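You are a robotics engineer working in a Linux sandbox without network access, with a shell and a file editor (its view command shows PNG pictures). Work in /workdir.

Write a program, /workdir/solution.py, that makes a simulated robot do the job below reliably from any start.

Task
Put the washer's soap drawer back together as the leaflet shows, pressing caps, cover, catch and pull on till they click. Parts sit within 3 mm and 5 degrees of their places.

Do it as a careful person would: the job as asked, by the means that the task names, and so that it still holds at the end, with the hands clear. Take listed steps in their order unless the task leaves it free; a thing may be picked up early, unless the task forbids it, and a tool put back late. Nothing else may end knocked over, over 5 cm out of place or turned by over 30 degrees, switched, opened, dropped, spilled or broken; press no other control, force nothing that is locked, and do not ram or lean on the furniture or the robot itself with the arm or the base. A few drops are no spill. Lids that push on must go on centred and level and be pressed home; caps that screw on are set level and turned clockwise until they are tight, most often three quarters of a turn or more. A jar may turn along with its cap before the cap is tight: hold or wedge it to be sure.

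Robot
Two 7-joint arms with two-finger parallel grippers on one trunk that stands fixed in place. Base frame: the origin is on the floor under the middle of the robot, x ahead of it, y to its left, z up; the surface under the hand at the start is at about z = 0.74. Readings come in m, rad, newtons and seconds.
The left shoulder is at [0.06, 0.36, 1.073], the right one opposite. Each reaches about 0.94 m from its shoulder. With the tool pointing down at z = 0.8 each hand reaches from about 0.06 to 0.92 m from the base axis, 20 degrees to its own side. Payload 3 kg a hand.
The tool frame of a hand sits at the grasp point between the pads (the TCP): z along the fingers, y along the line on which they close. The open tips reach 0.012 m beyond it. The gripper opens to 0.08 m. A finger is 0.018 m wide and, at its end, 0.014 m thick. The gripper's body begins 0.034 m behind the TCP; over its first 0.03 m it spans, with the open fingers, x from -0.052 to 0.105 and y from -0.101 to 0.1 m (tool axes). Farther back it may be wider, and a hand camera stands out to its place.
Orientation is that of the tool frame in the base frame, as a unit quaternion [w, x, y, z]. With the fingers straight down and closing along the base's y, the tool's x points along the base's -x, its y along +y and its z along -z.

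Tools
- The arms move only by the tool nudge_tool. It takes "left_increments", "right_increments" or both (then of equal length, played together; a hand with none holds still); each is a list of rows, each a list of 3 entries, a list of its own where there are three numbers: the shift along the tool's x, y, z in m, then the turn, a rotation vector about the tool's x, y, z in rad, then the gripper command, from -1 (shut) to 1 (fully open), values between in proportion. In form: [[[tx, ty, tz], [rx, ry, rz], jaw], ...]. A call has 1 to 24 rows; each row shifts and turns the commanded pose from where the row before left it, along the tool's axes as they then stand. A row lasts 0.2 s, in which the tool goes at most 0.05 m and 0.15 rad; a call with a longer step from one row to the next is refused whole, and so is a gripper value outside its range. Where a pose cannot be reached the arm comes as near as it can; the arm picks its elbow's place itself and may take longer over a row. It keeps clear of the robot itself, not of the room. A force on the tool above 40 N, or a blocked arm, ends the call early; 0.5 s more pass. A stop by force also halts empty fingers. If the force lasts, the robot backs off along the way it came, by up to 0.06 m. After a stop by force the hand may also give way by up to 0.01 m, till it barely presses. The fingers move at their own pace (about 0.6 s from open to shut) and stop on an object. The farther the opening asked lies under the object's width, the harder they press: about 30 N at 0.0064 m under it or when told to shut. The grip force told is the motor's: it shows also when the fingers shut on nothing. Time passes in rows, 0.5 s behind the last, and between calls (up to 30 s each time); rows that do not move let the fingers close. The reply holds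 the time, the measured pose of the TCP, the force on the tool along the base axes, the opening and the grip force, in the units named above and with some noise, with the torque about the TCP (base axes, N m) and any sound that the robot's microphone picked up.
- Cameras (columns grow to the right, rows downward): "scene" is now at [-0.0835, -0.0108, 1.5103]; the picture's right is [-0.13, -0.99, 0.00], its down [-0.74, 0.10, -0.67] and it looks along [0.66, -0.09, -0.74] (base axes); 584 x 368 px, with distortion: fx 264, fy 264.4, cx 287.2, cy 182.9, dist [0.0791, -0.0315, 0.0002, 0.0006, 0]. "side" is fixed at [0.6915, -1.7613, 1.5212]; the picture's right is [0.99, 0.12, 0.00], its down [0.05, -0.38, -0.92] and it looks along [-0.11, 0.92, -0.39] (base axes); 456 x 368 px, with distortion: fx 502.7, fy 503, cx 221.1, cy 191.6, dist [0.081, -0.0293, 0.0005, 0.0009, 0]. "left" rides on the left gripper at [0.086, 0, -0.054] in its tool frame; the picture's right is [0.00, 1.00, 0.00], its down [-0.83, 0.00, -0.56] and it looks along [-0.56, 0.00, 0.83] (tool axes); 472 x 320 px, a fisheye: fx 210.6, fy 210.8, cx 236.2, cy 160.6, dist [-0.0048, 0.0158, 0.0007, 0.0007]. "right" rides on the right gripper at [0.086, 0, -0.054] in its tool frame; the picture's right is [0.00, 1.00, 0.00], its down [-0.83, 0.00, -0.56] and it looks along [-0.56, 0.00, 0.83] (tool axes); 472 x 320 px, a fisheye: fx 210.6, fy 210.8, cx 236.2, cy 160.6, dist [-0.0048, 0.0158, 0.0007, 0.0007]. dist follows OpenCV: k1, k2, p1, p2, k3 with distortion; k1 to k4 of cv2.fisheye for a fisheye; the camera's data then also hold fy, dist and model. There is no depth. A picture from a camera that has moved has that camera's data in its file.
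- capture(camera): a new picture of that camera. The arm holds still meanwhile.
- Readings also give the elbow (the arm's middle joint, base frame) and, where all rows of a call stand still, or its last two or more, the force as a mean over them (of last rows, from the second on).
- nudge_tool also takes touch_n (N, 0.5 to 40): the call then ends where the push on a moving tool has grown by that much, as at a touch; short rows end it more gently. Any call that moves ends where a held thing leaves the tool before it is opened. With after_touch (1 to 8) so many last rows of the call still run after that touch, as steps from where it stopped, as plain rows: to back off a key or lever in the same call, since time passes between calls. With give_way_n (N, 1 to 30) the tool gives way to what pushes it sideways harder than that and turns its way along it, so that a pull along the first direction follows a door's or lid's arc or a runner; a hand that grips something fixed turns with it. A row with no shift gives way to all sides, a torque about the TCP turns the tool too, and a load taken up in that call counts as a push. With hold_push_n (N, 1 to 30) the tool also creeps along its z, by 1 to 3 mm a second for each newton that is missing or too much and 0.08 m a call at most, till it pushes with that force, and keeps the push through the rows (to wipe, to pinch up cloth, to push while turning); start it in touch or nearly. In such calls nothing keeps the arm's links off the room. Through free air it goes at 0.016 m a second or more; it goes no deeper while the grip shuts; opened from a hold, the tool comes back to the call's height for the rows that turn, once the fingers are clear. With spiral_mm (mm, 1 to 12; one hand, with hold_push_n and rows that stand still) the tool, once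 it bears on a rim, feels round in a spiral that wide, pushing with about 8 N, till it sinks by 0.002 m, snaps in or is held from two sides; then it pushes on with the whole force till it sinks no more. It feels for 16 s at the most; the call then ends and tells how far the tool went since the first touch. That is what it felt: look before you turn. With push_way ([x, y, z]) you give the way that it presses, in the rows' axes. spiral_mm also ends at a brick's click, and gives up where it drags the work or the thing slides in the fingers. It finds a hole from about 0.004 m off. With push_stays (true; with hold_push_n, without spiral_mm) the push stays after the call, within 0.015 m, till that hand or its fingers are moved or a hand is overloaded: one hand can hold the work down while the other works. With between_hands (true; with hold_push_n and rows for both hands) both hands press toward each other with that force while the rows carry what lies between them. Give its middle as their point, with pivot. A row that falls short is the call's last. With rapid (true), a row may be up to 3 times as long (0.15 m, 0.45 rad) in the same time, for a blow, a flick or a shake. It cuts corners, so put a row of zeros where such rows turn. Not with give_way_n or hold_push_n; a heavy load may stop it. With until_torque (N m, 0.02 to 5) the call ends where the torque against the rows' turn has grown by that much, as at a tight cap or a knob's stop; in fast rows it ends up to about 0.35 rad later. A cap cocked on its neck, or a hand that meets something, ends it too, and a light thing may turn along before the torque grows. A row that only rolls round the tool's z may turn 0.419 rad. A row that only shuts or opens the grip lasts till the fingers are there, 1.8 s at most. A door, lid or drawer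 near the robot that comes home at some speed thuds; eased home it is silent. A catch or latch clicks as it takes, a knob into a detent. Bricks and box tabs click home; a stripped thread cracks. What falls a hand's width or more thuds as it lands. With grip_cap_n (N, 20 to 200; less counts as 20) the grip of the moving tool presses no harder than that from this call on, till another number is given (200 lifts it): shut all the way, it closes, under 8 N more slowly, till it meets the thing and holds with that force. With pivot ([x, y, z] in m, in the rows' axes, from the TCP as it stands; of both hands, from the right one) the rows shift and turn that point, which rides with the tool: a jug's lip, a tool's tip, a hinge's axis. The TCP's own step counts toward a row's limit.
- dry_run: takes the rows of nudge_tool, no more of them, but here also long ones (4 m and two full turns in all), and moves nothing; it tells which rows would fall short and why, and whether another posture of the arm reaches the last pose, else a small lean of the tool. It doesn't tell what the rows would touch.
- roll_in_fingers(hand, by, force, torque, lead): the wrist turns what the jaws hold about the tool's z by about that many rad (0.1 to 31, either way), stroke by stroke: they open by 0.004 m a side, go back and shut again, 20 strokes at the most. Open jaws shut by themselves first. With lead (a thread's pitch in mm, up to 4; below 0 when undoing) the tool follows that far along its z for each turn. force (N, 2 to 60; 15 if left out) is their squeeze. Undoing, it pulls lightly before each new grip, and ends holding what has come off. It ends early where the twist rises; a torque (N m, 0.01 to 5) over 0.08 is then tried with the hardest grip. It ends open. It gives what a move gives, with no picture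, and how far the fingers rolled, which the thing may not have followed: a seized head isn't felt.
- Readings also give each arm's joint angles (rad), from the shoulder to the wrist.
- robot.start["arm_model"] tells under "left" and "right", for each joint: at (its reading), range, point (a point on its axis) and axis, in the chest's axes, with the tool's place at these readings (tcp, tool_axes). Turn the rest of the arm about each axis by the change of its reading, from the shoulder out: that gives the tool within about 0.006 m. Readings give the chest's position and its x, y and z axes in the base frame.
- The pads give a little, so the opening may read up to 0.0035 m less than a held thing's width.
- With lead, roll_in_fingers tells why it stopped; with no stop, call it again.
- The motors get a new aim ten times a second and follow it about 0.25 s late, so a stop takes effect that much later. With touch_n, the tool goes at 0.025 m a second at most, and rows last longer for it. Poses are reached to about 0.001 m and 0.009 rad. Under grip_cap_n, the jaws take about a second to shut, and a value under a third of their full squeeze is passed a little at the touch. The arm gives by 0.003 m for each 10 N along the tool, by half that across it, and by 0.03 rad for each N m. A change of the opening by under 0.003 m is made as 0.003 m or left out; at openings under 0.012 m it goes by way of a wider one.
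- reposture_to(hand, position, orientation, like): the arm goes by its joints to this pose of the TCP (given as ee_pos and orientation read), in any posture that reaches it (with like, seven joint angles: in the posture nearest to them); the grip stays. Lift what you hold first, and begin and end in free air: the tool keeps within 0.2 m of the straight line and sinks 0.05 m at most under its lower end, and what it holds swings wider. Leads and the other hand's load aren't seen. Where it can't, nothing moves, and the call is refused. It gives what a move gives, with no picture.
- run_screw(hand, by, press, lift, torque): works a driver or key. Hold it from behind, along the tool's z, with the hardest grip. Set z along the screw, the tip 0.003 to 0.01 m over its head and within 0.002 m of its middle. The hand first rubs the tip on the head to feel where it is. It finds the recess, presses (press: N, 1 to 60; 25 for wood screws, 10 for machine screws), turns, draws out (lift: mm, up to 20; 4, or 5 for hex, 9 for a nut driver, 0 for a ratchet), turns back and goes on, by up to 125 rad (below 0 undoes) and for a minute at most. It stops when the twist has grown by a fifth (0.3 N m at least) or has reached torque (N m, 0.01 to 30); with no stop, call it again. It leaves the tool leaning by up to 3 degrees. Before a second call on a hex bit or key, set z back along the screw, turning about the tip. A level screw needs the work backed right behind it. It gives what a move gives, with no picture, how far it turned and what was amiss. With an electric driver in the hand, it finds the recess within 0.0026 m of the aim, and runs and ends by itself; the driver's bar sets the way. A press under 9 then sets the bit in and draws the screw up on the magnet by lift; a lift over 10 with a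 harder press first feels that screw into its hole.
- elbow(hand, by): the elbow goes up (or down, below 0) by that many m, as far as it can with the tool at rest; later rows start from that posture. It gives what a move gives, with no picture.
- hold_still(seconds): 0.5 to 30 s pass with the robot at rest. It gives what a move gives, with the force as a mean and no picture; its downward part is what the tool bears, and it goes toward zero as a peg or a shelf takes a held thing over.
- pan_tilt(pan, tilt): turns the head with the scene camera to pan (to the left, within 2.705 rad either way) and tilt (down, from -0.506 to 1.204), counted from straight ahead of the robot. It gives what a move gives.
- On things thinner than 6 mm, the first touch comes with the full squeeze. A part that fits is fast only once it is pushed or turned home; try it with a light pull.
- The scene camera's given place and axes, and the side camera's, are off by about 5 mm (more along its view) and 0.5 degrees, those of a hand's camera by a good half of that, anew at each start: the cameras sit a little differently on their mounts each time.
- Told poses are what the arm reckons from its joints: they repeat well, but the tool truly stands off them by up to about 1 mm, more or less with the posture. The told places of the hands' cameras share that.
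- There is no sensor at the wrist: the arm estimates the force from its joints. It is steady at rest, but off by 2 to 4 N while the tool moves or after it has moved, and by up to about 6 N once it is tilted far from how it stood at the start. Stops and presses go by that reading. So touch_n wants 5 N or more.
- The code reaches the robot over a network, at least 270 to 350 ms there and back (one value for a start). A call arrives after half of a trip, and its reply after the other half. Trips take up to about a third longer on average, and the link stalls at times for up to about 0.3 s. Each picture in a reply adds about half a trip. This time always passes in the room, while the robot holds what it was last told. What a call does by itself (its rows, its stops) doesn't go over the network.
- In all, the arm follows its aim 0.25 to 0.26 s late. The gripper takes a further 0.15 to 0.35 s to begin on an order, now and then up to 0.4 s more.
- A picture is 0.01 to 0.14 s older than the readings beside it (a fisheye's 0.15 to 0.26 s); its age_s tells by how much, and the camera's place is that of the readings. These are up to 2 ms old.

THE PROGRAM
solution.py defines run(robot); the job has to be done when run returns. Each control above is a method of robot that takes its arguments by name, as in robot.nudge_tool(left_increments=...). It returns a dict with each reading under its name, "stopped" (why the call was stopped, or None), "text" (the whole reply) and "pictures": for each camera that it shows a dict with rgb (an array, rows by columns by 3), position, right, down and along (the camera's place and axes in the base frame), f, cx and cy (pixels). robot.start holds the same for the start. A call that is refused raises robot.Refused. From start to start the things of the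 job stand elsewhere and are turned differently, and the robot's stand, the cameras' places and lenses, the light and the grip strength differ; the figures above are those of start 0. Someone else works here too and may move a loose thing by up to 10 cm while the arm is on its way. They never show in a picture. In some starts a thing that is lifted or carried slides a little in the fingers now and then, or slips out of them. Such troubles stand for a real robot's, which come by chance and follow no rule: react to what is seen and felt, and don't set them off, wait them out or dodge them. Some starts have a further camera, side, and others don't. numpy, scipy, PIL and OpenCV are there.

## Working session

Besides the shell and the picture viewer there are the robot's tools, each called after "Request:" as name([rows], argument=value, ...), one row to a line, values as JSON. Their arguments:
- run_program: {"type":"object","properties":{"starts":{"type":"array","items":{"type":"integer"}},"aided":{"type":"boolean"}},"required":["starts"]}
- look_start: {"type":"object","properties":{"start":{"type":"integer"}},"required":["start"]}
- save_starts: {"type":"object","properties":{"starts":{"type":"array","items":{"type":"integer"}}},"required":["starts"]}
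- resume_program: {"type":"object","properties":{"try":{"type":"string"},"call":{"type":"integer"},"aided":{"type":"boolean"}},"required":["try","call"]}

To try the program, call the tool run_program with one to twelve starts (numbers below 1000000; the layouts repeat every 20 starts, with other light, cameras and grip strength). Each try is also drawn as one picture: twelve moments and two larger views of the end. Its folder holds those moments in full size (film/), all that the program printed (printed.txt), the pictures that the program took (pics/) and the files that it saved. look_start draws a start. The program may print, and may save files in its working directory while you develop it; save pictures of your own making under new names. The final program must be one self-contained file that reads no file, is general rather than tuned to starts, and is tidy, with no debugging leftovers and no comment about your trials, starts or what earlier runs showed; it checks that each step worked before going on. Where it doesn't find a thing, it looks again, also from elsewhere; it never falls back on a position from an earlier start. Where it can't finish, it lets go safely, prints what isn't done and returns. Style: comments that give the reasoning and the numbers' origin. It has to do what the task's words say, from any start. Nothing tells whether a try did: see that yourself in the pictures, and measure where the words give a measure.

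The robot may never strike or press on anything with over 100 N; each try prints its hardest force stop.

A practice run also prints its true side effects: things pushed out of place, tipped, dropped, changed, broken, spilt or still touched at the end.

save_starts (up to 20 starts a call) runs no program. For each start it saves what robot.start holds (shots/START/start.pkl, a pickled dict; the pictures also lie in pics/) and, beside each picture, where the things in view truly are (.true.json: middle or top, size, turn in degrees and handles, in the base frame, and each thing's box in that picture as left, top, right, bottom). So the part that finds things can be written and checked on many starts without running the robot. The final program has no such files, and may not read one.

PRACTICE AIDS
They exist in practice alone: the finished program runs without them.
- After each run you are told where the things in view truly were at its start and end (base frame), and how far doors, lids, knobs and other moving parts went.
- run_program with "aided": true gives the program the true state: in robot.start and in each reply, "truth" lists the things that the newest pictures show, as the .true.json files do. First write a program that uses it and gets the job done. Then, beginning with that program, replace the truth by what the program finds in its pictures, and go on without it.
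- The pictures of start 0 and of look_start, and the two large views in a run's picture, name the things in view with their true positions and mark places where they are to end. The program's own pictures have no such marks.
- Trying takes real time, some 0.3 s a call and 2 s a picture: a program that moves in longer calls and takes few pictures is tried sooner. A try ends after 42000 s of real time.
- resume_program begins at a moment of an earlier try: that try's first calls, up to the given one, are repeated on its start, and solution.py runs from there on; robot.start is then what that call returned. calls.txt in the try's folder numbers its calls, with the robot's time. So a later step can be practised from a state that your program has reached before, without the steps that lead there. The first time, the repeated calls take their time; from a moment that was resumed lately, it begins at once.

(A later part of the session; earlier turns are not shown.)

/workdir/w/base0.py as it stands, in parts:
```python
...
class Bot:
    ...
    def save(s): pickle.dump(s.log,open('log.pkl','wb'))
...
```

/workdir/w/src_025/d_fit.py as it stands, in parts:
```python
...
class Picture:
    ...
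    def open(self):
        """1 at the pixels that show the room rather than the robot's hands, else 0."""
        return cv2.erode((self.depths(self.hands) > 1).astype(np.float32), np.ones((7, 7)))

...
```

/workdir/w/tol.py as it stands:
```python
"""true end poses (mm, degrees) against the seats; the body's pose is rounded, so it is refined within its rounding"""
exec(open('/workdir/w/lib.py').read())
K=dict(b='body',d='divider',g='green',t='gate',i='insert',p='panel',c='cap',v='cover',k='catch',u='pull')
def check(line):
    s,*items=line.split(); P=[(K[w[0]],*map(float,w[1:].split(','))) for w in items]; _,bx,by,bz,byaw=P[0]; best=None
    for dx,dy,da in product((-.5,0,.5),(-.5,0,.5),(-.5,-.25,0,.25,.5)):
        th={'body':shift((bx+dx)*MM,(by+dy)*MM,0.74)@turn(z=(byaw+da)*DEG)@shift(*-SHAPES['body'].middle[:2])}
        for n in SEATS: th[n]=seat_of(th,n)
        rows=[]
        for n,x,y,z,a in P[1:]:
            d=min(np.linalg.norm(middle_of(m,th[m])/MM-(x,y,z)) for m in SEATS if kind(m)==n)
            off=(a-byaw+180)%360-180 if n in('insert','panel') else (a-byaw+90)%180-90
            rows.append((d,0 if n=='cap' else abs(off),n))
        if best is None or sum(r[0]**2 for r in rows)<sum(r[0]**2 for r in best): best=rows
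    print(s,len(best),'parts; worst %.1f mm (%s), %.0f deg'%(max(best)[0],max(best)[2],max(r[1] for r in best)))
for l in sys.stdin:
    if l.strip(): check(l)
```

Request:
run_program(starts=[320,321,322,323,324,325,326,327,328,329])

```text
start 320: the program ran to its end; ended at 1070 s after 616 calls; force stops 0; side effects: none; picture: runs/026_start320/film.png
truly, at the start (base frame, m): white dispenser body middle [0.556, -0.08, 0.766], turned -121.0 degrees; long grey divider middle [0.697, 0.268, 0.767], turned -153.0 degrees; short green divider middle [0.572, 0.328, 0.772], turned -25.0 degrees; orange liquid gate middle [0.522, 0.218, 0.776], turned -25.0 degrees; light blue softener insert middle [0.785, -0.341, 0.761], turned 85.0 degrees; white front panel middle [0.624, -0.593, 0.775], turned 121.0 degrees; purple siphon cap middle [0.763, -0.245, 0.749], turned 9.0 degrees; purple siphon cap middle [0.677, 0.095, 0.749], turned -158.0 degrees; light blue softener cover middle [0.441, -0.376, 0.753], turned 33.0 degrees; red release catch middle [0.746, -0.196, 0.751], turned -72.0 degrees; silver drawer pull middle [0.703, -0.335, 0.75], turned 169.0 degrees; wooden drying rack middle [0.579, 0.258, 0.751], turned -115.0 degrees; leaflet middle [0.939, -0.038, 0.873], turned -84.0 degrees
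truly, at the end (base frame, m): white dispenser body middle [0.556, -0.083, 0.766], turned -121.0 degrees; long grey divider middle [0.558, -0.079, 0.767], turned 60.0 degrees; short green divider middle [0.57, -0.121, 0.77], turned 60.0 degrees; orange liquid gate middle [0.546, -0.037, 0.774], turned 59.0 degrees; light blue softener insert middle [0.607, -0.058, 0.765], turned -120.0 degrees; white front panel middle [0.488, -0.199, 0.776], turned -121.0 degrees; purple siphon cap middle [0.547, -0.159, 0.77], turned 137.0 degrees; purple siphon cap middle [0.621, -0.034, 0.769], turned 132.0 degrees; light blue softener cover middle [0.607, -0.058, 0.792], turned 59.0 degrees; red release catch middle [0.578, 0.016, 0.787], turned -120.0 degrees; silver drawer pull middle [0.482, -0.208, 0.773], turned -121.0 degrees
The drawer is together.

start 321: the program ran to its end; ended at 1121 s after 627 calls; force stops 0; side effects: none; picture: runs/026_start321/film.png
truly, at the start (base frame, m): white dispenser body middle [0.556, -0.001, 0.766], turned -83.0 degrees; long grey divider middle [0.776, 0.401, 0.763], turned 108.0 degrees; short green divider middle [0.604, 0.339, 0.772], turned -23.0 degrees; orange liquid gate middle [0.557, 0.228, 0.776], turned -23.0 degrees; light blue softener insert middle [0.587, -0.366, 0.761], turned -63.0 degrees; white front panel middle [0.701, -0.255, 0.775], turned -89.0 degrees; purple siphon cap middle [0.751, -0.147, 0.749], turned 72.0 degrees; purple siphon cap middle [0.811, -0.31, 0.749], turned 0.0 degrees; light blue softener cover middle [0.858, -0.381, 0.753], turned -164.0 degrees; red release catch middle [0.743, 0.186, 0.751], turned -73.0 degrees; silver drawer pull middle [0.747,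 -0.012, 0.75], turned 102.0 degrees; wooden drying rack middle [0.613, 0.27, 0.751], turned -113.0 degrees
truly, at the end (base frame, m): white dispenser body middle [0.558, -0.001, 0.766], turned -82.0 degrees; long grey divider middle [0.557, 0.003, 0.767], turned 98.0 degrees; short green divider middle [0.592, -0.022, 0.77], turned 98.0 degrees; orange liquid gate middle [0.523, 0.029, 0.774], turned 98.0 degrees; light blue softener insert middle [0.581, 0.05, 0.765], turned -82.0 degrees; white front panel middle [0.576, -0.135, 0.776], turned -82.0 degrees; purple siphon cap middle [0.598, -0.067, 0.77], turned -169.0 degrees; purple siphon cap middle [0.577, 0.077, 0.769], turned -2.0 degrees; light blue softener cover middle [0.581, 0.05, 0.792], turned -82.0 degrees; red release catch middle [0.515, 0.091, 0.787], turned -82.0 degrees; silver drawer pull middle [0.578, -0.145, 0.773], turned -83.0 degrees
The drawer is together.

start 322: the program ran to its end; ended at 1423 s after 803 calls; force stops 0; side effects: none; picture: runs/026_start322/film.png
truly, at the start (base frame, m): white dispenser body middle [0.488, -0.101, 0.766], turned -118.0 degrees; long grey divider middle [0.476, 0.298, 0.763], turned 105.0 degrees; short green divider middle [0.64, 0.206, 0.772], turned 0.0 degrees; orange liquid gate middle [0.64, 0.086, 0.776], turned 0.0 degrees; light blue softener insert middle [0.409, -0.298, 0.761], turned 9.0 degrees; white front panel middle [0.615, -0.53, 0.775], turned -143.0 degrees; purple siphon cap middle [0.77, 0.124, 0.749], turned -174.0 degrees; purple siphon cap middle [0.901, 0.159, 0.749], turned 127.0 degrees; light blue softener cover middle [0.709, -0.382, 0.753], turned 153.0 degrees; red release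 catch middle [0.739, -0.256, 0.751], turned -3.0 degrees; silver drawer pull middle [0.662, -0.222, 0.75], turned -3.0 degrees; wooden drying rack middle [0.675, 0.146, 0.751], turned -90.0 degrees
truly, at the end (base frame, m): white dispenser body middle [0.49, -0.106, 0.766], turned -117.0 degrees; long grey divider middle [0.492, -0.101, 0.767], turned 63.0 degrees; short green divider middle [0.505, -0.142, 0.77], turned -118.0 degrees; orange liquid gate middle [0.479, -0.06, 0.774], turned -117.0 degrees; light blue softener insert middle [0.537, -0.078, 0.765], turned -118.0 degrees; white front panel middle [0.427, -0.225, 0.776], turned -117.0 degrees; purple siphon cap middle [0.485, -0.182, 0.77], turned 97.0 degrees; light blue softener cover middle [0.537, -0.078, 0.792], turned 63.0 degrees; red release catch middle [0.507, -0.006, 0.787], turned 63.0 degrees; silver drawer pull middle [0.423, -0.235, 0.773], turned 62.0 degrees
The drawer is together.

start 323: the program ran to its end; ended at 1146 s after 635 calls; force stops 0; side effects: none; picture: runs/026_start323/film.png
truly, at the start (base frame, m): white dispenser body middle [0.587, -0.049, 0.766], turned -156.0 degrees; long grey divider middle [0.576, 0.4, 0.763], turned -60.0 degrees; short green divider middle [0.7, 0.264, 0.772], turned 19.0 degrees; orange liquid gate middle [0.74, 0.151, 0.776], turned 19.0 degrees; light blue softener insert middle [0.788, -0.601, 0.761], turned 15.0 degrees; white front panel middle [0.582, -0.315, 0.775], turned -119.0 degrees; purple siphon cap middle [0.633, -0.205, 0.749], turned 123.0 degrees; purple siphon cap middle [0.802, -0.243, 0.749], turned 146.0 degrees; light blue softener cover middle [0.825, -0.456, 0.753], turned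 170.0 degrees; red release catch middle [0.697, -0.326, 0.751], turned -147.0 degrees; silver drawer pull middle [0.768, -0.152, 0.75], turned -16.0 degrees; wooden drying rack middle [0.753, 0.219, 0.751], turned -71.0 degrees
truly, at the end (base frame, m): white dispenser body middle [0.585, -0.05, 0.766], turned -157.0 degrees; long grey divider middle [0.589, -0.048, 0.767], turned -157.0 degrees; short green divider middle [0.573, -0.088, 0.77], turned 23.0 degrees; orange liquid gate middle [0.606, -0.009, 0.774], turned 23.0 degrees; white front panel middle [0.461, -0.103, 0.776], turned -157.0 degrees; purple siphon cap middle [0.532, -0.106, 0.77], turned 112.0 degrees; light blue softener cover middle [0.641, -0.058, 0.792], turned -157.0 degrees; red release catch middle [0.662, 0.016, 0.787], turned 23.0 degrees; silver drawer pull middle [0.451, -0.107, 0.773], turned 22.0 degrees
The drawer is together.

start 324: the program ran to its end; ended at 1118 s after 640 calls; force stops 0; side effects: none; picture: runs/026_start324/film.png
truly, at the start (base frame, m): white dispenser body middle [0.615, 0.002, 0.766], turned -26.0 degrees; long grey divider middle [0.68, 0.153, 0.763], turned -5.0 degrees; short green divider middle [0.627, 0.399, 0.772], turned 10.0 degrees; orange liquid gate middle [0.649, 0.281, 0.776], turned 10.0 degrees; light blue softener insert middle [0.674, -0.275, 0.761], turned -103.0 degrees; white front panel middle [0.697, -0.463, 0.775], turned 157.0 degrees; purple siphon cap middle [0.829, 0.226, 0.749], turned 30.0 degrees; purple siphon cap middle [0.789, 0.072, 0.749], turned 73.0 degrees; light blue softener cover middle [0.845, -0.277, 0.753], turned 159.0 degrees; red release catch middle [0.76,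 -0.19, 0.751], turned -168.0 degrees; silver drawer pull middle [0.549, -0.189, 0.75], turned -28.0 degrees; wooden drying rack middle [0.672, 0.347, 0.751], turned -80.0 degrees
truly, at the end (base frame, m): white dispenser body middle [0.617, 0.0, 0.766], turned -25.0 degrees; long grey divider middle [0.613, 0.001, 0.767], turned 155.0 degrees; short green divider middle [0.653, 0.016, 0.77], turned -25.0 degrees; orange liquid gate middle [0.572, -0.014, 0.774], turned -26.0 degrees; light blue softener insert middle [0.589, 0.048, 0.765], turned -26.0 degrees; white front panel middle [0.739, -0.058, 0.776], turned -25.0 degrees; purple siphon cap middle [0.694, -0.002, 0.77], turned 60.0 degrees; purple siphon cap middle [0.563, 0.06, 0.769], turned -72.0 degrees; light blue softener cover middle [0.589, 0.048, 0.792], turned -26.0 degrees; red release catch middle [0.517, 0.014, 0.787], turned 155.0 degrees; silver drawer pull middle [0.748, -0.063, 0.773], turned -26.0 degrees; wooden drying rack middle [0.673, 0.347, 0.751], turned -79.0 degrees
The drawer is together.

start 325: the program ran to its end; ended at 1463 s after 813 calls; force stops 0; side effects: none; picture: runs/026_start325/film.png
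truly, at the start (base frame, m): white dispenser body middle [0.476, -0.057, 0.766], turned 52.0 degrees; long grey divider middle [0.784, 0.31, 0.763], turned -93.0 degrees; short green divider middle [0.63, 0.41, 0.772], turned 0.0 degrees; orange liquid gate middle [0.63, 0.29, 0.776], turned 0.0 degrees; light blue softener insert middle [0.433, -0.275, 0.761], turned -164.0 degrees; white front panel middle [0.765, -0.411, 0.775], turned -75.0 degrees; purple siphon cap middle [0.508, 0.394, 0.749], turned -133.0 degrees; purple siphon cap middle [0.664, 0.075, 0.749], turned -14.0 degrees; light blue softener cover middle [0.802, -0.289, 0.753], turned 3.0 degrees; red release catch middle [0.705, -0.01, 0.751], turned -168.0 degrees; silver drawer pull middle [0.73, -0.134, 0.75], turned 136.0 degrees; wooden drying rack middle [0.665, 0.35, 0.751], turned -90.0 degrees
truly, at the end (base frame, m): white dispenser body middle [0.478, -0.059, 0.766], turned 54.0 degrees; long grey divider middle [0.476, -0.063, 0.767], turned 54.0 degrees; short green divider middle [0.468, -0.021, 0.77], turned 53.0 degrees; orange liquid gate middle [0.482, -0.105, 0.774], turned 55.0 degrees; light blue softener insert middle [0.426, -0.08, 0.765], turned 54.0 degrees; white front panel middle [0.558, 0.05, 0.776], turned 54.0 degrees; purple siphon cap middle [0.495, 0.016, 0.77], turned -159.0 degrees; light blue softener cover middle [0.426, -0.08, 0.792], turned 54.0 degrees; red release catch middle [0.446, -0.155, 0.787], turned 53.0 degrees; silver drawer pull middle [0.564, 0.058, 0.773], turned 53.0 degrees; wooden drying rack middle [0.665, 0.35, 0.751], turned -90.0 degrees
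The drawer is together.

start 326: the program ran to its end; ended at 1033 s after 591 calls; force stops 0; side effects: none; picture: runs/026_start326/film.png
truly, at the start (base frame, m): white dispenser body middle [0.61, 0.121, 0.766], turned -17.0 degrees; long grey divider middle [0.542, 0.394, 0.763], turned 83.0 degrees; short green divider middle [0.611, 0.443, 0.772], turned 14.0 degrees; orange liquid gate middle [0.641, 0.327, 0.776], turned 14.0 degrees; light blue softener insert middle [0.537, -0.253, 0.761], turned -115.0 degrees; white front panel middle [0.614, -0.424, 0.775], turned 179.0 degrees; purple siphon cap middle [0.773, 0.26, 0.749], turned -63.0 degrees; purple siphon cap middle [0.794, 0.043, 0.749], turned 67.0 degrees; light blue softener cover middle [0.734, -0.23, 0.753], turned -119.0 degrees; red release catch middle [0.793, 0.111, 0.751], turned -153.0 degrees; silver drawer pull middle [0.473, -0.082, 0.75], turned 58.0 degrees; wooden drying rack middle [0.66, 0.394, 0.751], turned -76.0 degrees
truly, at the end (base frame, m): white dispenser body middle [0.613, 0.119, 0.766], turned -17.0 degrees; long grey divider middle [0.609, 0.12, 0.767], turned -17.0 degrees; short green divider middle [0.647, 0.14, 0.77], turned -17.0 degrees; orange liquid gate middle [0.571, 0.1, 0.774], turned -18.0 degrees; light blue softener insert middle [0.578, 0.162, 0.765], turned -17.0 degrees; white front panel middle [0.742, 0.078, 0.776], turned -17.0 degrees; purple siphon cap middle [0.689, 0.127, 0.77], turned -135.0 degrees; purple siphon cap middle [0.551, 0.17, 0.769], turned -101.0 degrees; light blue softener cover middle [0.578, 0.162, 0.792], turned 163.0 degrees; red release catch middle [0.511, 0.118, 0.787], turned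 163.0 degrees; silver drawer pull middle [0.751, 0.075, 0.773], turned -17.0 degrees; wooden drying rack middle [0.661, 0.394, 0.751], turned -76.0 degrees
The drawer is together.

start 327: the program ran to its end; ended at 1482 s after 840 calls; force stops 0; side effects: none; picture: runs/026_start327/film.png
truly, at the start (base frame, m): white dispenser body middle [0.58, 0.015, 0.766], turned -89.0 degrees; long grey divider middle [0.425, 0.167, 0.763], turned -111.0 degrees; short green divider middle [0.641, 0.362, 0.772], turned -3.0 degrees; orange liquid gate middle [0.635, 0.242, 0.776], turned -3.0 degrees; light blue softener insert middle [0.463, -0.188, 0.761], turned 28.0 degrees; white front panel middle [0.538, -0.547, 0.775], turned 26.0 degrees; purple siphon cap middle [0.713, 0.149, 0.749], turned -21.0 degrees; purple siphon cap middle [0.693, -0.018, 0.749], turned 40.0 degrees; light blue softener cover middle [0.699, -0.369, 0.753], turned 109.0 degrees; red release catch middle [0.742, -0.199, 0.751], turned 34.0 degrees; silver drawer pull middle [0.77, -0.029, 0.75], turned 33.0 degrees; wooden drying rack middle [0.673, 0.3, 0.751], turned -93.0 degrees
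truly, at the end (base frame, m): white dispenser body middle [0.579, 0.007, 0.766], turned -89.0 degrees; long grey divider middle [0.579, 0.011, 0.767], turned -89.0 degrees; short green divider middle [0.611, -0.019, 0.77], turned -89.0 degrees; orange liquid gate middle [0.548, 0.041, 0.774], turned 91.0 degrees; light blue softener insert middle [0.61, 0.054, 0.765], turned -89.0 degrees; white front panel middle [0.581, -0.128, 0.776], turned -89.0 degrees; purple siphon cap middle [0.611, -0.063, 0.77], turned -173.0 degrees; light blue softener cover middle [0.61, 0.054, 0.792], turned 91.0 degrees; red release catch middle [0.547, 0.103, 0.787], turned 91.0 degrees; silver drawer pull middle [0.581, -0.139, 0.773], turned -89.0 degrees
The drawer is together.

start 328: the program ran to its end; ended at 1000 s after 588 calls; force stops 0; side effects: none; picture: runs/026_start328/film.png
truly, at the start (base frame, m): white dispenser body middle [0.551, 0.006, 0.766], turned -5.0 degrees; long grey divider middle [0.762, 0.231, 0.763], turned 98.0 degrees; short green divider middle [0.553, 0.33, 0.772], turned 31.0 degrees; orange liquid gate middle [0.614, 0.227, 0.776], turned 31.0 degrees; light blue softener insert middle [0.449, -0.366, 0.761], turned -54.0 degrees; white front panel middle [0.783, -0.537, 0.775], turned -119.0 degrees; purple siphon cap middle [0.485, -0.104, 0.749], turned 41.0 degrees; purple siphon cap middle [0.717, -0.034, 0.749], turned -80.0 degrees; light blue softener cover middle [0.681, -0.341, 0.753], turned 133.0 degrees; red release catch middle [0.67, -0.1, 0.751], turned 87.0 degrees; silver drawer pull middle [0.641, -0.215, 0.75], turned -44.0 degrees; wooden drying rack middle [0.613, 0.297, 0.751],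 turned -59.0 degrees; leaflet middle [0.934, -0.104, 0.873], turned -97.0 degrees
truly, at the end (base frame, m): white dispenser body middle [0.553, 0.003, 0.766], turned -5.0 degrees; long grey divider middle [0.549, 0.003, 0.767], turned 175.0 degrees; short green divider middle [0.581, 0.032, 0.77], turned -5.0 degrees; orange liquid gate middle [0.517, -0.024, 0.774], turned -5.0 degrees; light blue softener insert middle [0.508, 0.037, 0.765], turned -5.0 degrees; white front panel middle [0.688, -0.008, 0.776], turned -5.0 degrees; purple siphon cap middle [0.48, 0.04, 0.769], turned 60.0 degrees; purple siphon cap middle [0.626, 0.028, 0.77], turned -102.0 degrees; light blue softener cover middle [0.508, 0.037, 0.792], turned -5.0 degrees; red release catch middle [0.455, -0.02, 0.787], turned -5.0 degrees; silver drawer pull middle [0.698, -0.009, 0.773], turned -5.0 degrees; wooden drying rack middle [0.614, 0.297, 0.751], turned -60.0 degrees
The drawer is together.

start 329: the program ran to its end; ended at 1145 s after 672 calls; force stops 0; side effects: none; picture: runs/026_start329/film.png
truly, at the start (base frame, m): white dispenser body middle [0.593, -0.13, 0.766], turned 69.0 degrees; long grey divider middle [0.888, 0.142, 0.769], turned -97.0 degrees; short green divider middle [0.803, 0.224, 0.772], turned -3.0 degrees; orange liquid gate middle [0.797, 0.103, 0.776], turned -3.0 degrees; light blue softener insert middle [0.823, -0.335, 0.761], turned 132.0 degrees; white front panel middle [0.725, -0.599, 0.775], turned -100.0 degrees; purple siphon cap middle [0.767, 0.004, 0.749], turned 163.0 degrees; purple siphon cap middle [0.73, -0.361, 0.749], turned -73.0 degrees; light blue softener cover middle [0.703, -0.45,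 0.753], turned -2.0 degrees; red release catch middle [0.807, -0.091, 0.751], turned 116.0 degrees; silver drawer pull middle [0.858, -0.171, 0.75], turned -114.0 degrees
truly, at the end (base frame, m): white dispenser body middle [0.592, -0.13, 0.766], turned 69.0 degrees; long grey divider middle [0.59, -0.134, 0.767], turned 69.0 degrees; short green divider middle [0.573, -0.096, 0.77], turned 69.0 degrees; orange liquid gate middle [0.608, -0.173, 0.774], turned 68.0 degrees; white front panel middle [0.641, -0.004, 0.776], turned 69.0 degrees; purple siphon cap middle [0.588, -0.053, 0.77], turned -158.0 degrees; light blue softener cover middle [0.545, -0.163, 0.792], turned 69.0 degrees; red release catch middle [0.586, -0.231, 0.787], turned 68.0 degrees; silver drawer pull middle [0.645, 0.005, 0.773], turned -111.0 degrees
The drawer is together.
```

```bash
cd /workdir; md5sum solution.py runs/026_start32*/solution.py | awk '{print $1}' | sort | uniq -c
python3 w/tol.py <<'EOF'
320 b556,-83,766,-121 d558,-79,767,60 g570,-121,770,60 t546,-37,774,59 i607,-58,765,-120 p488,-199,776,-121 c547,-159,770,137 c621,-34,769,132 v607,-58,792,59 k578,16,787,-120 u482,-208,773,-121
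321 b558,-1,766,-82 d557,3,767,98 g592,-22,770,98 t523,29,774,98 i581,50,765,-82 p576,-135,776,-82 c598,-67,770,-169 c577,77,769,-2 v581,50,792,-82 k515,91,787,-82 u578,-145,773,-83
322 b490,-106,766,-117 d492,-101,767,63 g505,-142,770,-118 t479,-60,774,-117 i537,-78,765,-118 p427,-225,776,-117 c485,-182,770,97 v537,-78,792,63 k507,-6,787,63 u423,-235,773,62
323 b585,-50,766,-157 d589,-48,767,-157 g573,-88,770,23 t606,-9,774,23 p461,-103,776,-157 c532,-106,770,112 v641,-58,792,-157 k662,16,787,23 u451,-107,773,22
324 b617,0,766,-25 d613,1,767,155 g653,16,770,-25 t572,-14,774,-26 i589,48,765,-26 p739,-58,776,-25 c694,-2,770,60 c563,60,769,-72 v589,48,792,-26 k517,14,787,155 u748,-63,773,-26
325 b478,-59,766,54 d476,-63,767,54 g468,-21,770,53 t482,-105,774,55 i426,-80,765,54 p558,50,776,54 c495,16,770,-159 v426,-80,792,54 k446,-155,787,53 u564,58,773,53
326 b613,119,766,-17 d609,120,767,-17 g647,140,770,-17 t571,100,774,-18 i578,162,765,-17 p742,78,776,-17 c689,127,770,-135 c551,170,769,-101 v578,162,792,163 k511,118,787,163 u751,75,773,-17
327 b579,7,766,-89 d579,11,767,-89 g611,-19,770,-89 t548,41,774,91 i610,54,765,-89 p581,-128,776,-89 c611,-63,770,-173 v610,54,792,91 k547,103,787,91 u581,-139,773,-89
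328 b553,3,766,-5 d549,3,767,175 g581,32,770,-5 t517,-24,774,-5 i508,37,765,-5 p688,-8,776,-5 c480,40,769,60 c626,28,770,-102 v508,37,792,-5 k455,-20,787,-5 u698,-9,773,-5
329 b592,-130,766,69 d590,-134,767,69 g573,-96,770,69 t608,-173,774,68 p641,-4,776,69 c588,-53,770,-158 v545,-163,792,69 k586,-231,787,68 u645,5,773,-111
EOF
ls runs/026_start323 runs/026_start323/film; ls runs/026_start323/pics | wc -l; head -30 runs/026_start323/calls.txt | cut -c1-260; cat runs/026_start32*/printed.txt | sort | uniq -c
```

```text
     11 36e98e6a255ec78224e2556c78037c05
320 10 parts; worst 1.2 mm (cap), 1 deg
321 10 parts; worst 1.8 mm (catch), 1 deg
322 9 parts; worst 1.8 mm (cover), 1 deg
323 8 parts; worst 2.3 mm (cover), 1 deg
324 10 parts; worst 1.4 mm (cap), 1 deg
325 9 parts; worst 1.4 mm (gate), 1 deg
326 10 parts; worst 1.4 mm (pull), 1 deg
327 9 parts; worst 1.3 mm (cap), 0 deg
328 10 parts; worst 1.5 mm (gate), 0 deg
329 8 parts; worst 1.3 mm (green), 1 deg
runs/026_start323:
calls.txt
film
film.png
pics
printed.txt
solution.py

runs/026_start323/film:
00_0s.png
01_42s.png
02_81s.png
03_140s.png
04_193s.png
05_274s.png
06_383s.png
07_528s.png
08_728s.png
09_854s.png
10_1002s.png
11_1146s.png
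248
1 0.3 s dry_run
2 3.1 s nudge_tool
3 3.6 s dry_run
4 6.7 s nudge_tool
5 7.0 s capture
6 7.6 s dry_run
7 9.7 s nudge_tool
8 10.1 s capture
9 10.7 s dry_run
10 13.2 s nudge_tool
11 13.6 s capture
12 14.2 s dry_run
13 16.2 s nudge_tool
14 16.6 s capture
15 17.2 s dry_run
16 21.2 s nudge_tool
17 21.6 s dry_run
18 24.1 s nudge_tool
19 24.5 s capture
20 25.1 s dry_run
21 27.2 s nudge_tool
22 27.6 s capture
23 28.1 s dry_run
24 31.7 s nudge_tool
25 32.1 s capture
26 32.6 s dry_run
27 35.5 s nudge_tool
28 35.8 s capture
29 41.9 s dry_run
30 45.3 s nudge_tool
     10 The drawer is together.
```

View /workdir/runs/026_start323/film.png

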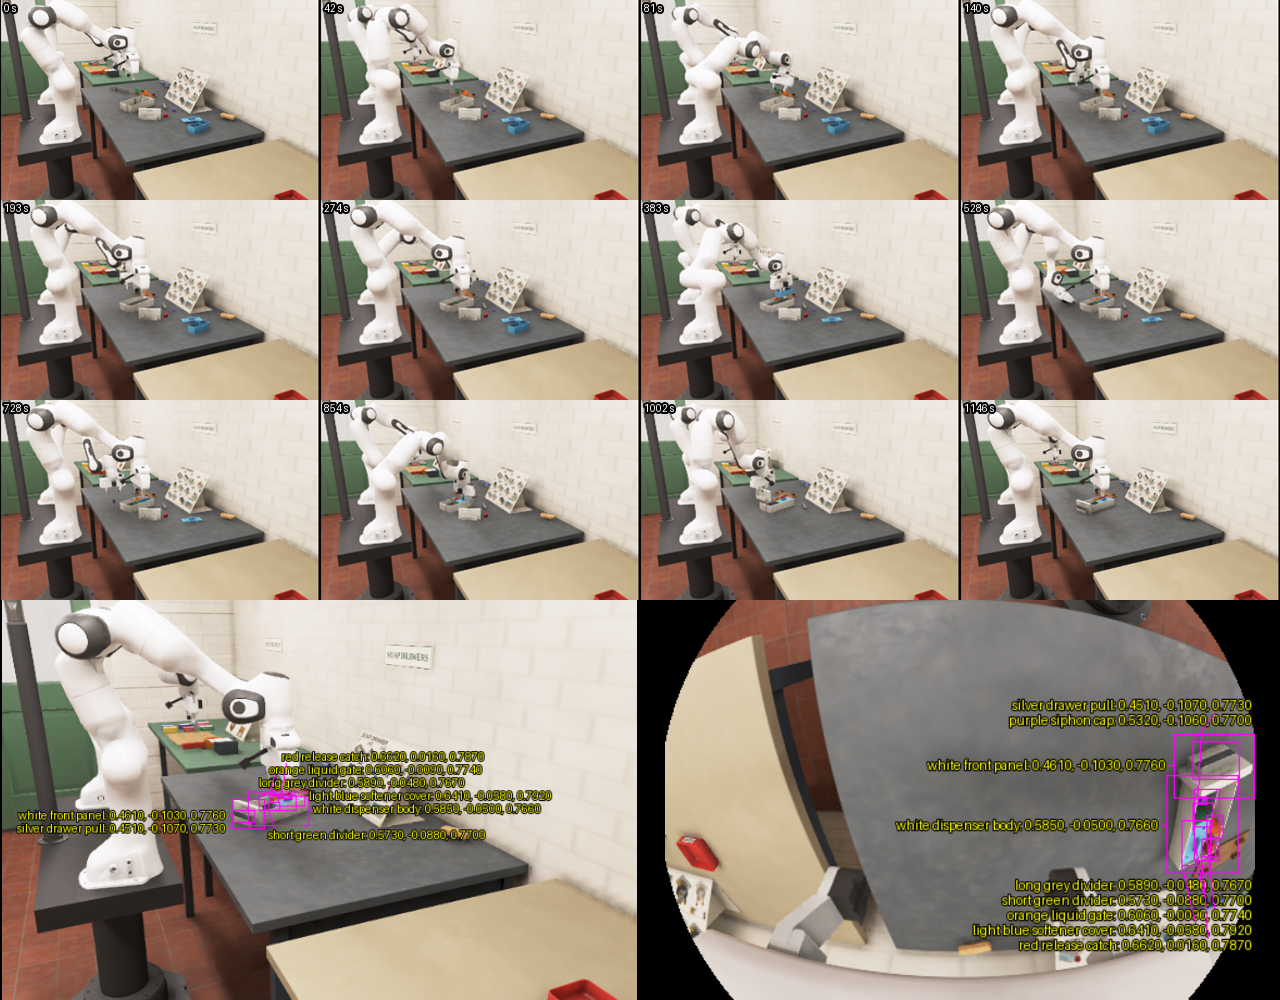

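View /workdir/runs/026_start329/film.png

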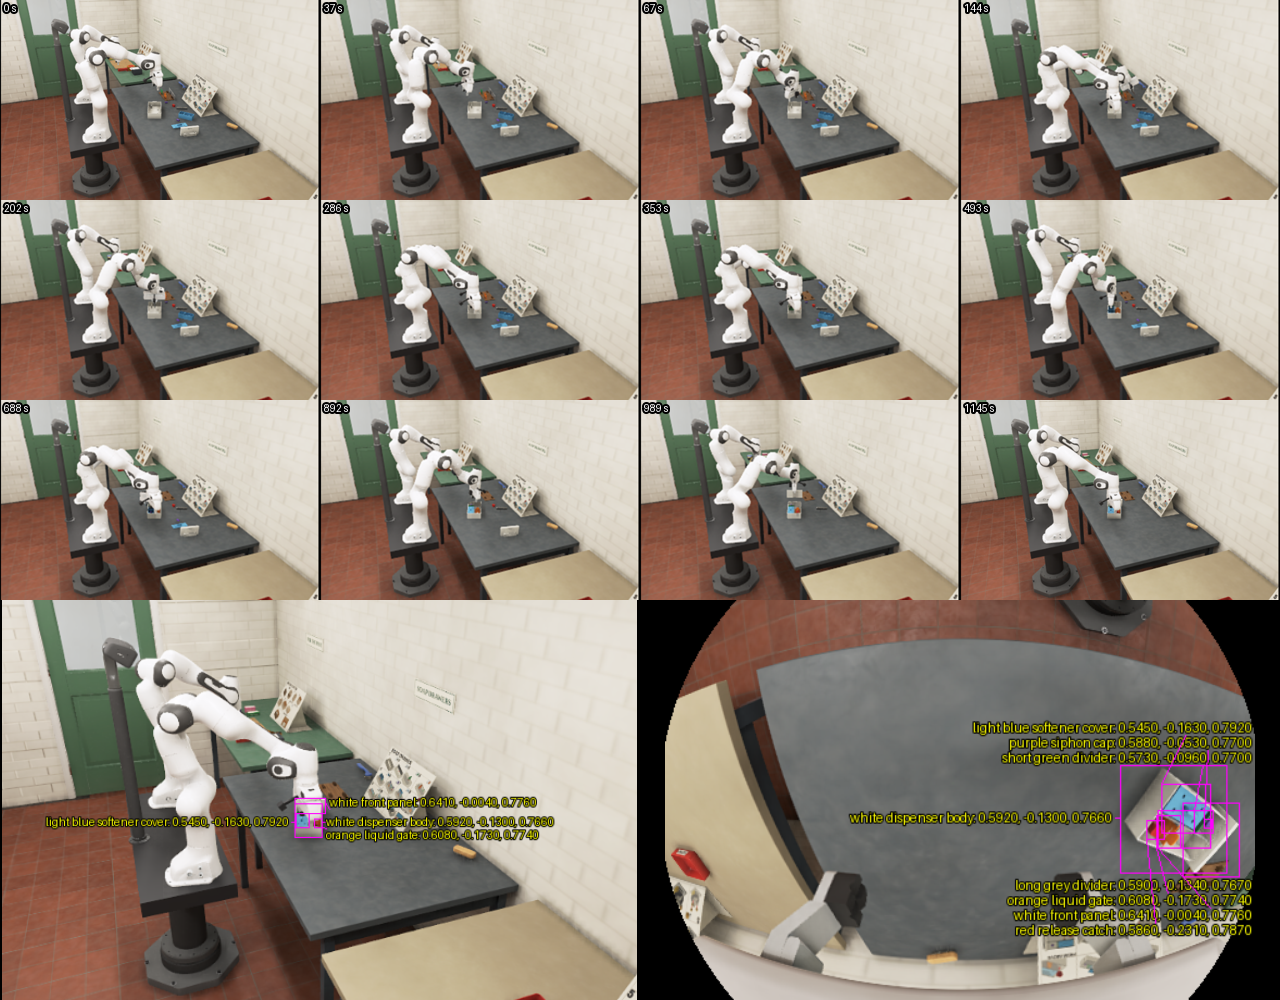

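```bash
cd /workdir; for d in runs/026_start32*; do echo -n "$d: "; awk '{$1="";$2="";$3=""; print}' $d/calls.txt | sort | uniq -c | tr -s ' \n' ' ' | cut -c1-400; echo; done
ls runs/026_start323/pics | head -12; cat runs/026_start323/pics/$(ls runs/026_start323/pics | grep json | sed -n 8p); echo; cat w/mont.py; cat w/lib.py; grep -n "^def \|^class \|^    def " solution.py | cut -c1-140
```

```text
runs/026_start320:  121 capture 124 dry_run 370 nudge_tool 1 reposture_to 

runs/026_start321:  116 capture 128 dry_run 382 nudge_tool 1 reposture_to 

runs/026_start322:  142 capture 162 dry_run 497 nudge_tool 2 reposture_to 

runs/026_start323:  121 capture 131 dry_run 382 nudge_tool 1 reposture_to 

runs/026_start324:  126 capture 136 dry_run 376 nudge_tool 2 reposture_to 

runs/026_start325:  153 capture 175 dry_run 482 nudge_tool 3 reposture_to 

runs/026_start326:  109 capture 131 dry_run 350 nudge_tool 1 reposture_to 

runs/026_start327:  154 capture 171 dry_run 513 nudge_tool 2 reposture_to 

runs/026_start328:  115 capture 121 dry_run 351 nudge_tool 1 reposture_to 

runs/026_start329:  129 capture 152 dry_run 390 nudge_tool 1 reposture_to 

000_left.json
000_left.png
000_right.json
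000_right.png
000_scene.json
000_scene.png
006_left.json
006_left.png
009_left.json
009_left.png
013_left.json
013_left.png
{"position": [0.4202, -0.4819, 1.0404], "right": [0.004, 1.0, 0.0009], "down": [0.906, -0.004, 0.4233], "along": [0.4233, -0.0008, -0.906], "f": 210.6, "cx": 236.2, "cy": 160.6, "fy": 210.8, "dist": [-0.0048, 0.0158, 0.0007, 0.0007], "model": "fisheye", "age_s": 0.18}
import sys
from PIL import Image, ImageDraw
def mont(files,out,cols=2,scale=1.0,crop=None):
    ims=[Image.open(f).convert('RGB') for f in files]
    if crop: ims=[i.crop(crop) for i in ims]
    ims=[i.resize((int(i.width*scale),int(i.height*scale)),Image.LANCZOS) for i in ims]
    w=max(i.width for i in ims);h=max(i.height for i in ims)
    rows=(len(ims)+cols-1)//cols
    W=Image.new('RGB',(w*cols,h*rows))
    for k,i in enumerate(ims):
        ImageDraw.Draw(i).text((3,3),files[k].split('/')[-1],fill=(255,255,0))
        W.paste(i,((k%cols)*w,(k//cols)*h))
    W.save(out)
if __name__=='__main__':
    mont(sys.argv[4:],sys.argv[1],int(sys.argv[2]),float(sys.argv[3]))
import glob,sys,pickle,json
for _f in sorted(glob.glob('/workdir/src/[a-z]_*.py')):
    exec(compile(open(_f).read(),_f,'exec'))
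from PIL import Image, ImageDraw
np.set_printoptions(precision=2,suppress=True,linewidth=200)
NAMES={'white dispenser body':'body','long grey divider':'divider','short green divider':'green','orange liquid gate':'gate','light blue softener insert':'insert','white front panel':'panel','purple siphon cap':'cap','light blue softener cover':'cover','red release catch':'catch','silver drawer pull':'pull','wooden drying rack':'rack','leaflet':'leaflet'}
def true_pose(t):
    n=NAMES[t['name']]; R=turn(z=t['yaw']*DEG)
    if n=='cap' and t['tilt']>45: R=R@turn(y=-np.pi/2)
    return shift(*t['centre'])@R@shift(*-SHAPES[n].middle)@shift(z=-0.008*(n=='rack'))
def sheet(ims,labels,out,cols):
    h=max(i.shape[0] for i in ims);w=max(i.shape[1] for i in ims); rows=(len(ims)+cols-1)//cols
    W=Image.new('RGB',(w*cols,h*rows))
    for k,(i,l) in enumerate(zip(ims,labels)):
        I=Image.fromarray(i); ImageDraw.Draw(I).text((3,3),l,fill=(255,255,0)); W.paste(I,((k%cols)*w,(k//cols)*h))
    W.save(out)
def zoom(pic,centre,half,size,marks=()):
    """crop round a pixel; marks: list of (pixels,colour)"""
    s=size/(2*half); M=np.array([[s,0,size/2-centre[0]*s],[0,s,size/2-centre[1]*s]])
    im=cv2.warpAffine(np.clip(pic.rgb,0,255).astype(np.uint8),M,(size,size),flags=cv2.INTER_CUBIC)
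    for px,col in marks:
        for u in np.asarray(px)@M[:,:2].T+M[:,2]:
            if 0<=u[0]<size-1 and 0<=u[1]<size-1: cv2.circle(im,(int(u[0]*16),int(u[1]*16)),12,col,-1,cv2.LINE_AA,4)
    return im
def all_edges(shape,T,pic):
    eye=apply(inv(T),pic.camera[:3,3]); s=unit(eye-shape.points)
    f1,f2=np.sum(shape.face1*s,1),np.sum(shape.face2*s,1)
    k=((f1>0)!=(f2>0))|((f1>0)&(np.sum(shape.face1*shape.face2,1)<0.5))
    k&=shape.first_hit(eye,shape.points+5e-5*(shape.face1+shape.face2))>0.999
    return pic.project(apply(T,shape.points[k]))
36:def pose(position=(0, 0, 0), rotation=None):
44:def shift(x=0.0, y=0.0, z=0.0):
48:def turn(x=0.0, y=0.0, z=0.0):
53:def rotvec(T):
57:def inv(T):
61:def apply(T, points):
65:def apply_each(poses, points):
70:def raised(T, by):
74:def nudged(T, step):
79:def step_between(A, B):
85:def apart(A, B):
91:def between(A, B, share):
95:def heading_of(v):
99:def wrap(angle):
103:def unit(v):
111:class Prism:
114:    def __init__(self, outline, lo, hi, axis=2, drawn=True):
126:    def edges(self):
134:    def skin(self, mesh):
143:def rounded(u0, u1, v0, v1, radius):
152:def box(x0, x1, y0, y1, z0, z1, radius=0, drawn=True):
157:def plate(half_thick, half_wide, z0, z1, radius):
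162:def cylinder(x, y, radius, z0, z1, drawn=True):
167:def tub(half_long, half_wide, wall, floor, height, corner=0):
175:class Shape:
181:    def __init__(self, prisms, tone="white", main=1, mesh=8 * MM):
212:    def lowest(self, poses):
216:    def distance(self, points):
223:    def nearest(self, points, far):
228:    def crossing(self, eye, points):
237:    def first_hit(self, eye, points):
241:def gap(one, A, other, B, far):
249:class Relief:
257:    def __init__(self, solids, table):
270:    def cells(self, points):
273:    def above(self, points, margin):
280:    def clearance(self, shape, poses, margin):
291:def ribs(x, y, along, depth, height):
351:def kind(name):
356:def shape_of(name):
360:def twins(name):
365:def likenesses(name):
378:def middle_of(name, T):
382:def solids_of(things, without=()):
386:def farthest(name, A, B):
392:def seat_of(things, name):
399:def off_seat(things, name):
408:def standing(shape, R):
415:def rests(part):
439:def marks(pixels, normals):
445:class Picture:
448:    def __init__(self, shot, hand, mounts):
469:    def camera(self):
473:    def settle(self):
477:    def pixels(self, points):
484:    def project(self, points):
487:    def rays(self, pixels):
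496:    def inside(self, pixels, margin=3):
501:    def shows(self, points, solids):
508:    def depths(self, solids):
518:    def open(self):
522:    def claimed(self, edge_marks, things):
532:    def blurred(self, blur):
537:    def sample(self, pixels, blur=0.5):
543:class Outline:
550:    def __init__(self, shape, T, picture, others=(), pitch=1.5):
597:    def __len__(self):
600:    def in_picture(self, T):
608:    def measure(self, T, reach):
633:def edge_rows(outline, T, targets, normals):
646:def edge_weights(miss, contrast, reach):
652:class Guess:
655:    def __init__(self, name, T, spread, frame=None):
664:    def found(self):
668:    def sought(self):
672:    def support(self):
677:def adjust(guesses, pictures, blockers, reaches=(8, 5, 3, 2, 2), slack=None, mount=None):
749:def fingers_at(half):
757:def fingers(opening):
761:def viewpoint(target, heading, slope, distance, aside=0.0):
768:class Arm:
773:    def __init__(self, model, chest):
781:    def frames(self, q):
795:    def solve(self, targets, seed=None):
824:    def balls(self, q):
846:class Trouble(Exception):
850:class Slip(Trouble):
854:def other(hand):
859:def relief_of(things, table):
864:class Hands:
867:    def __init__(self, robot):
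880:    def tool(self, hand):
884:    def joints(self, hand):
887:    def opening(self, hand):
890:    def picture(self, hand):
898:    def home(self, hand):
904:    def relief(self, **changed):
909:    def solids(self, hand, T):
915:    def height(self, hand, T):
918:    def clearance(self, hand, poses, margin):
922:    def link_room(self, hand, postures):
931:    def stance(self, hand, q=None, T=None):
938:    def arm_room(one, two):
947:    def rows(self, hand, steps):
951:    def heed(self, hand, reply):
964:    def play(self, hand, steps, **guard):
970:    def steps(self, poses, speed):
980:    def line(self, hand, goal, speed=0.06):
984:    def feel(self, hand, goal, touch=6, speed=0.025):
988:    def sink(self, hand, goal, entry, beyond=0.0, touch=6, speed=0.025):
1000:    def lift(self, hand, by):
1003:    def jaws(self, hand, opening):
1007:    def rise(self, hand):
1015:    def ways(self, hand, goal, detours):
1042:    def allowed(self, hand, poses):
1048:    def clear_way(self, hand, goal, detours=0):
1064:    def follow(self, hand, poses):
1077:    def go(self, hand, goal):
1083:    def twist(self, hand):
1087:    def park(self, hand):
1098:    def travel(self, hand, goal):
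1112:def plan_view(pictures, tone, grid, blur):
1129:def top_of(shape, rest):
1137:def rectangle_scores(layers, halves, yaw):
1158:def proposals(name, rest, pictures, area, relief, count):
1184:def socket_evidence(name, T, pictures, around):
1213:def stray_edges(picture, tone, things):
1239:def meeting_edges(shape, poses, views, count):
1258:def fallen_poses(name, pictures, things, relief, around, reach):
1344:def bite(shape, grasp, width):
1352:def grasps(part):
1369:def askew_to(tools, yaw, roll):
1380:def squared(grip, grasp):
1385:class Planner:
1388:    def __init__(self, hands, name):
1393:    def efforts(self, hand, tools, wanted):
1407:    def openings(self, relief, tools, widths, plays=(12, 8, 5, 3)):
1420:    def grips(self, T, askew=False):
1454:    def at_seat(self):
1466:    def direct(self, grips):
1474:    def spots(self):
1487:    def relays(self, grips, rest):
1515:    def passes(self, grips):
1547:    def route(self, grips, relays):
1559:    def toward_seat(self, grips):
1564:    def aside(self, grips):
1572:    def slides(self, T, relief):
1592:    def dragging(self, T):
1611:    def onward(self, T):
1614:    def into_the_open(self, T):
1618:def next_carry(hands, name, loose):
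1674:def best_of(sightings):
1679:def among(name, T, poses):
1683:class Eyes:
1686:    def __init__(self, hands):
1694:    def aside(self):
1698:    def with_parts(self, name, T):
1701:    def note(self, name, T):
1704:    def fit_in(self, name):
1713:    def fit(self, guesses, pictures, **how):
1719:    def judge(self, name, T, pictures, spread=FLAT, wary=True):
1743:    def search(self, name, pictures, area, count, enough, shunned=()):
1762:    def recheck(self, name, T, pictures, wary=True):
1767:    def recognise(self, names, pictures):
1783:    def nearby(self, name, pictures, enough):
1792:    def turned(self, name, T, pictures):
1796:    def fallen(self, name, pictures):
1803:    def miss(self, name, why):
1810:    def accept(self, name, sighting):
1815:    def levelled(self, T):
1818:    def settled(self, name, T):
1824:    def fit_body(self, T, pictures, slack):
1836:    def locate_body(self, pictures):
1847:    def in_fingers(self, hand, pictures, slack=None):
1864:    def relate(self, hand, base, pictures):
1886:    def views(self, hand, name, T, dislike, slopes, distance, screens, asides=(0,)):
1909:    def look(self, name, dislike, slopes, distance, sides=HANDS):
1927:    def watch(self, hand, name, T, dislike):
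1941:    def inspect(self, name, placed):
1975:    def calibrate(self):
2003:    def survey(self):
2038:class Job:
2039:    def __init__(self, robot):
2050:    def close_on(self, hand, name, grip, grasp):
2060:    def pick(self, name, grip):
2087:    def release(self, hand, T):
2093:    def put_down(self, carry):
2103:    def drag(self, carry):
2116:    def hand_over(self, carry):
2145:    def align(self, carry):
2180:    def enter(self, name, hand, end, offsets):
2200:    def insert(self, carry):
2222:    def press(self, name):
2247:    def carry_on(self, name, load):
2256:    def advance(self, name):
2283:    def look_round(self, name):
2292:    def fit_part(self, name):
2311:    def finish(self):
2328:def run(robot):
```

```bash
cd /workdir; ls runs/025_start310/pics | grep png | tr '\n' ' '; echo; ls shots | tr '\n' ' '
```

```text
000_left.png 000_right.png 000_scene.png 006_left.png 009_left.png 013_left.png 016_left.png 022_right.png 026_right.png 029_right.png 033_right.png 040_left.png 043_left.png 047_left.png 051_left.png 055_left.png 058_left.png 062_left.png 069_right.png 073_right.png 076_right.png 080_right.png 086_left.png 090_left.png 093_left.png 100_right.png 103_right.png 107_right.png 113_left.png 117_left.png 123_left.png 133_left.png 140_left.png 141_right.png 143_left.png 144_right.png 156_left.png 159_left.png 162_left.png 166_left.png 171_left.png 181_left.png 188_left.png 189_right.png 191_left.png 192_right.png 203_left.png 206_left.png 210_left.png 213_left.png 218_left.png 228_left.png 234_left.png 235_right.png 238_left.png 239_right.png 250_left.png 253_left.png 258_right.png 262_right.png 267_right.png 277_right.png 283_right.png 284_left.png 295_right.png 298_right.png 304_left.png 307_left.png 312_left.png 336_left.png 339_left.png 342_left.png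 345_left.png 354_right.png 375_right.png 378_right.png 387_left.png 407_left.png 410_left.png 415_left.png 424_left.png 431_left.png 432_right.png 443_left.png 447_left.png 450_left.png 453_left.png 458_left.png 478_left.png 481_left.png 487_left.png 507_left.png 510_left.png 516_left.png 525_left.png 531_left.png 532_right.png 549_left.png 552_left.png 557_right.png 560_right.png 565_right.png 575_right.png 581_right.png 582_left.png 584_right.png 585_left.png 597_right.png 600_right.png 604_right.png 607_right.png 612_right.png 621_right.png 627_right.png 628_left.png 640_right.png 643_right.png 646_right.png 649_right.png 656_left.png 665_left.png 672_left.png 673_right.png 683_left.png 686_left.png 689_left.png 692_left.png 697_left.png 708_left.png 714_left.png 715_right.png 726_left.png 729_left.png 742_left.png 745_left.png 
0 1 10 11 12 13 14 15 16 17 18 19 2 20 22 29 3 31 34 4 42 49 5 6 69 7 8 9 
```

```bash
cd /workdir; cat > w/top.py <<'EOF'
"""top views of a run's saved hand pictures"""
import json,glob,sys,numpy as np,cv2
from PIL import Image,ImageDraw
def load(f):
    return np.array(Image.open(f).convert('RGB')),json.load(open(f[:-4]+'.json'))
def proj(c,P):
    R=np.array([c['right'],c['down'],c['along']]); X=(P-np.array(c['position']))@R.T
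    r=np.hypot(X[...,0],X[...,1])+1e-9; t=np.arctan2(r,X[...,2]); k=c['dist']
    td=t*(1+k[0]*t**2+k[1]*t**4+k[2]*t**6+k[3]*t**8)
    return np.stack([c['cx']+c['f']*td*X[...,0]/r,c['cy']+c['fy']*td*X[...,1]/r],-1)
def top(f,centre,half,z,n):
    im,c=load(f); u=np.linspace(half,-half,n); X,Y=np.meshgrid(u,u,indexing='ij')
    px=proj(c,np.stack([centre[0]+X,centre[1]+Y,np.full_like(X,z)],-1)).astype(np.float32)
    return cv2.remap(im,px[...,0],px[...,1],cv2.INTER_CUBIC)
def sees(f,p,margin=40):
    im,c=load(f); u=proj(c,np.array(p)); return margin<u[0]<im.shape[1]-margin and margin<u[1]<im.shape[0]-margin
def sheet(ims,labels,out,cols):
    h,w=ims[0].shape[:2]; W=Image.new('RGB',(w*cols,h*((len(ims)+cols-1)//cols)))
    for k,(i,l) in enumerate(zip(ims,labels)):
        I=Image.fromarray(i); ImageDraw.Draw(I).text((3,3),l,fill=(255,255,0)); W.paste(I,((k%cols)*w,(k//cols)*h))
    W.save(out)
def hand_pics(run): return [f for f in sorted(glob.glob(run+'/pics/*.png')) if f.endswith(('left.png','right.png'))]
EOF
python3 - <<'EOF'
import json,glob
for f in sorted(glob.glob('/workdir/shots/10/**/*.true.json',recursive=True))[:4]:
    t=json.load(open(f)); t=t if isinstance(t,list) else t.get('things',t)
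    print(f,[ (x['name'],x['centre'],x['yaw']) for x in t if 'body' in x['name']])
EOF
cat runs/025_start310/printed.txt
```

```text
/workdir/shots/10/pics/000_left.true.json [('white dispenser body', [0.494, 0.137, 0.766], -76.0)]
/workdir/shots/10/pics/000_right.true.json [('white dispenser body', [0.494, 0.137, 0.766], -76.0)]
/workdir/shots/10/pics/000_scene.true.json [('white dispenser body', [0.494, 0.137, 0.766], -76.0)]
The drawer is together.
```

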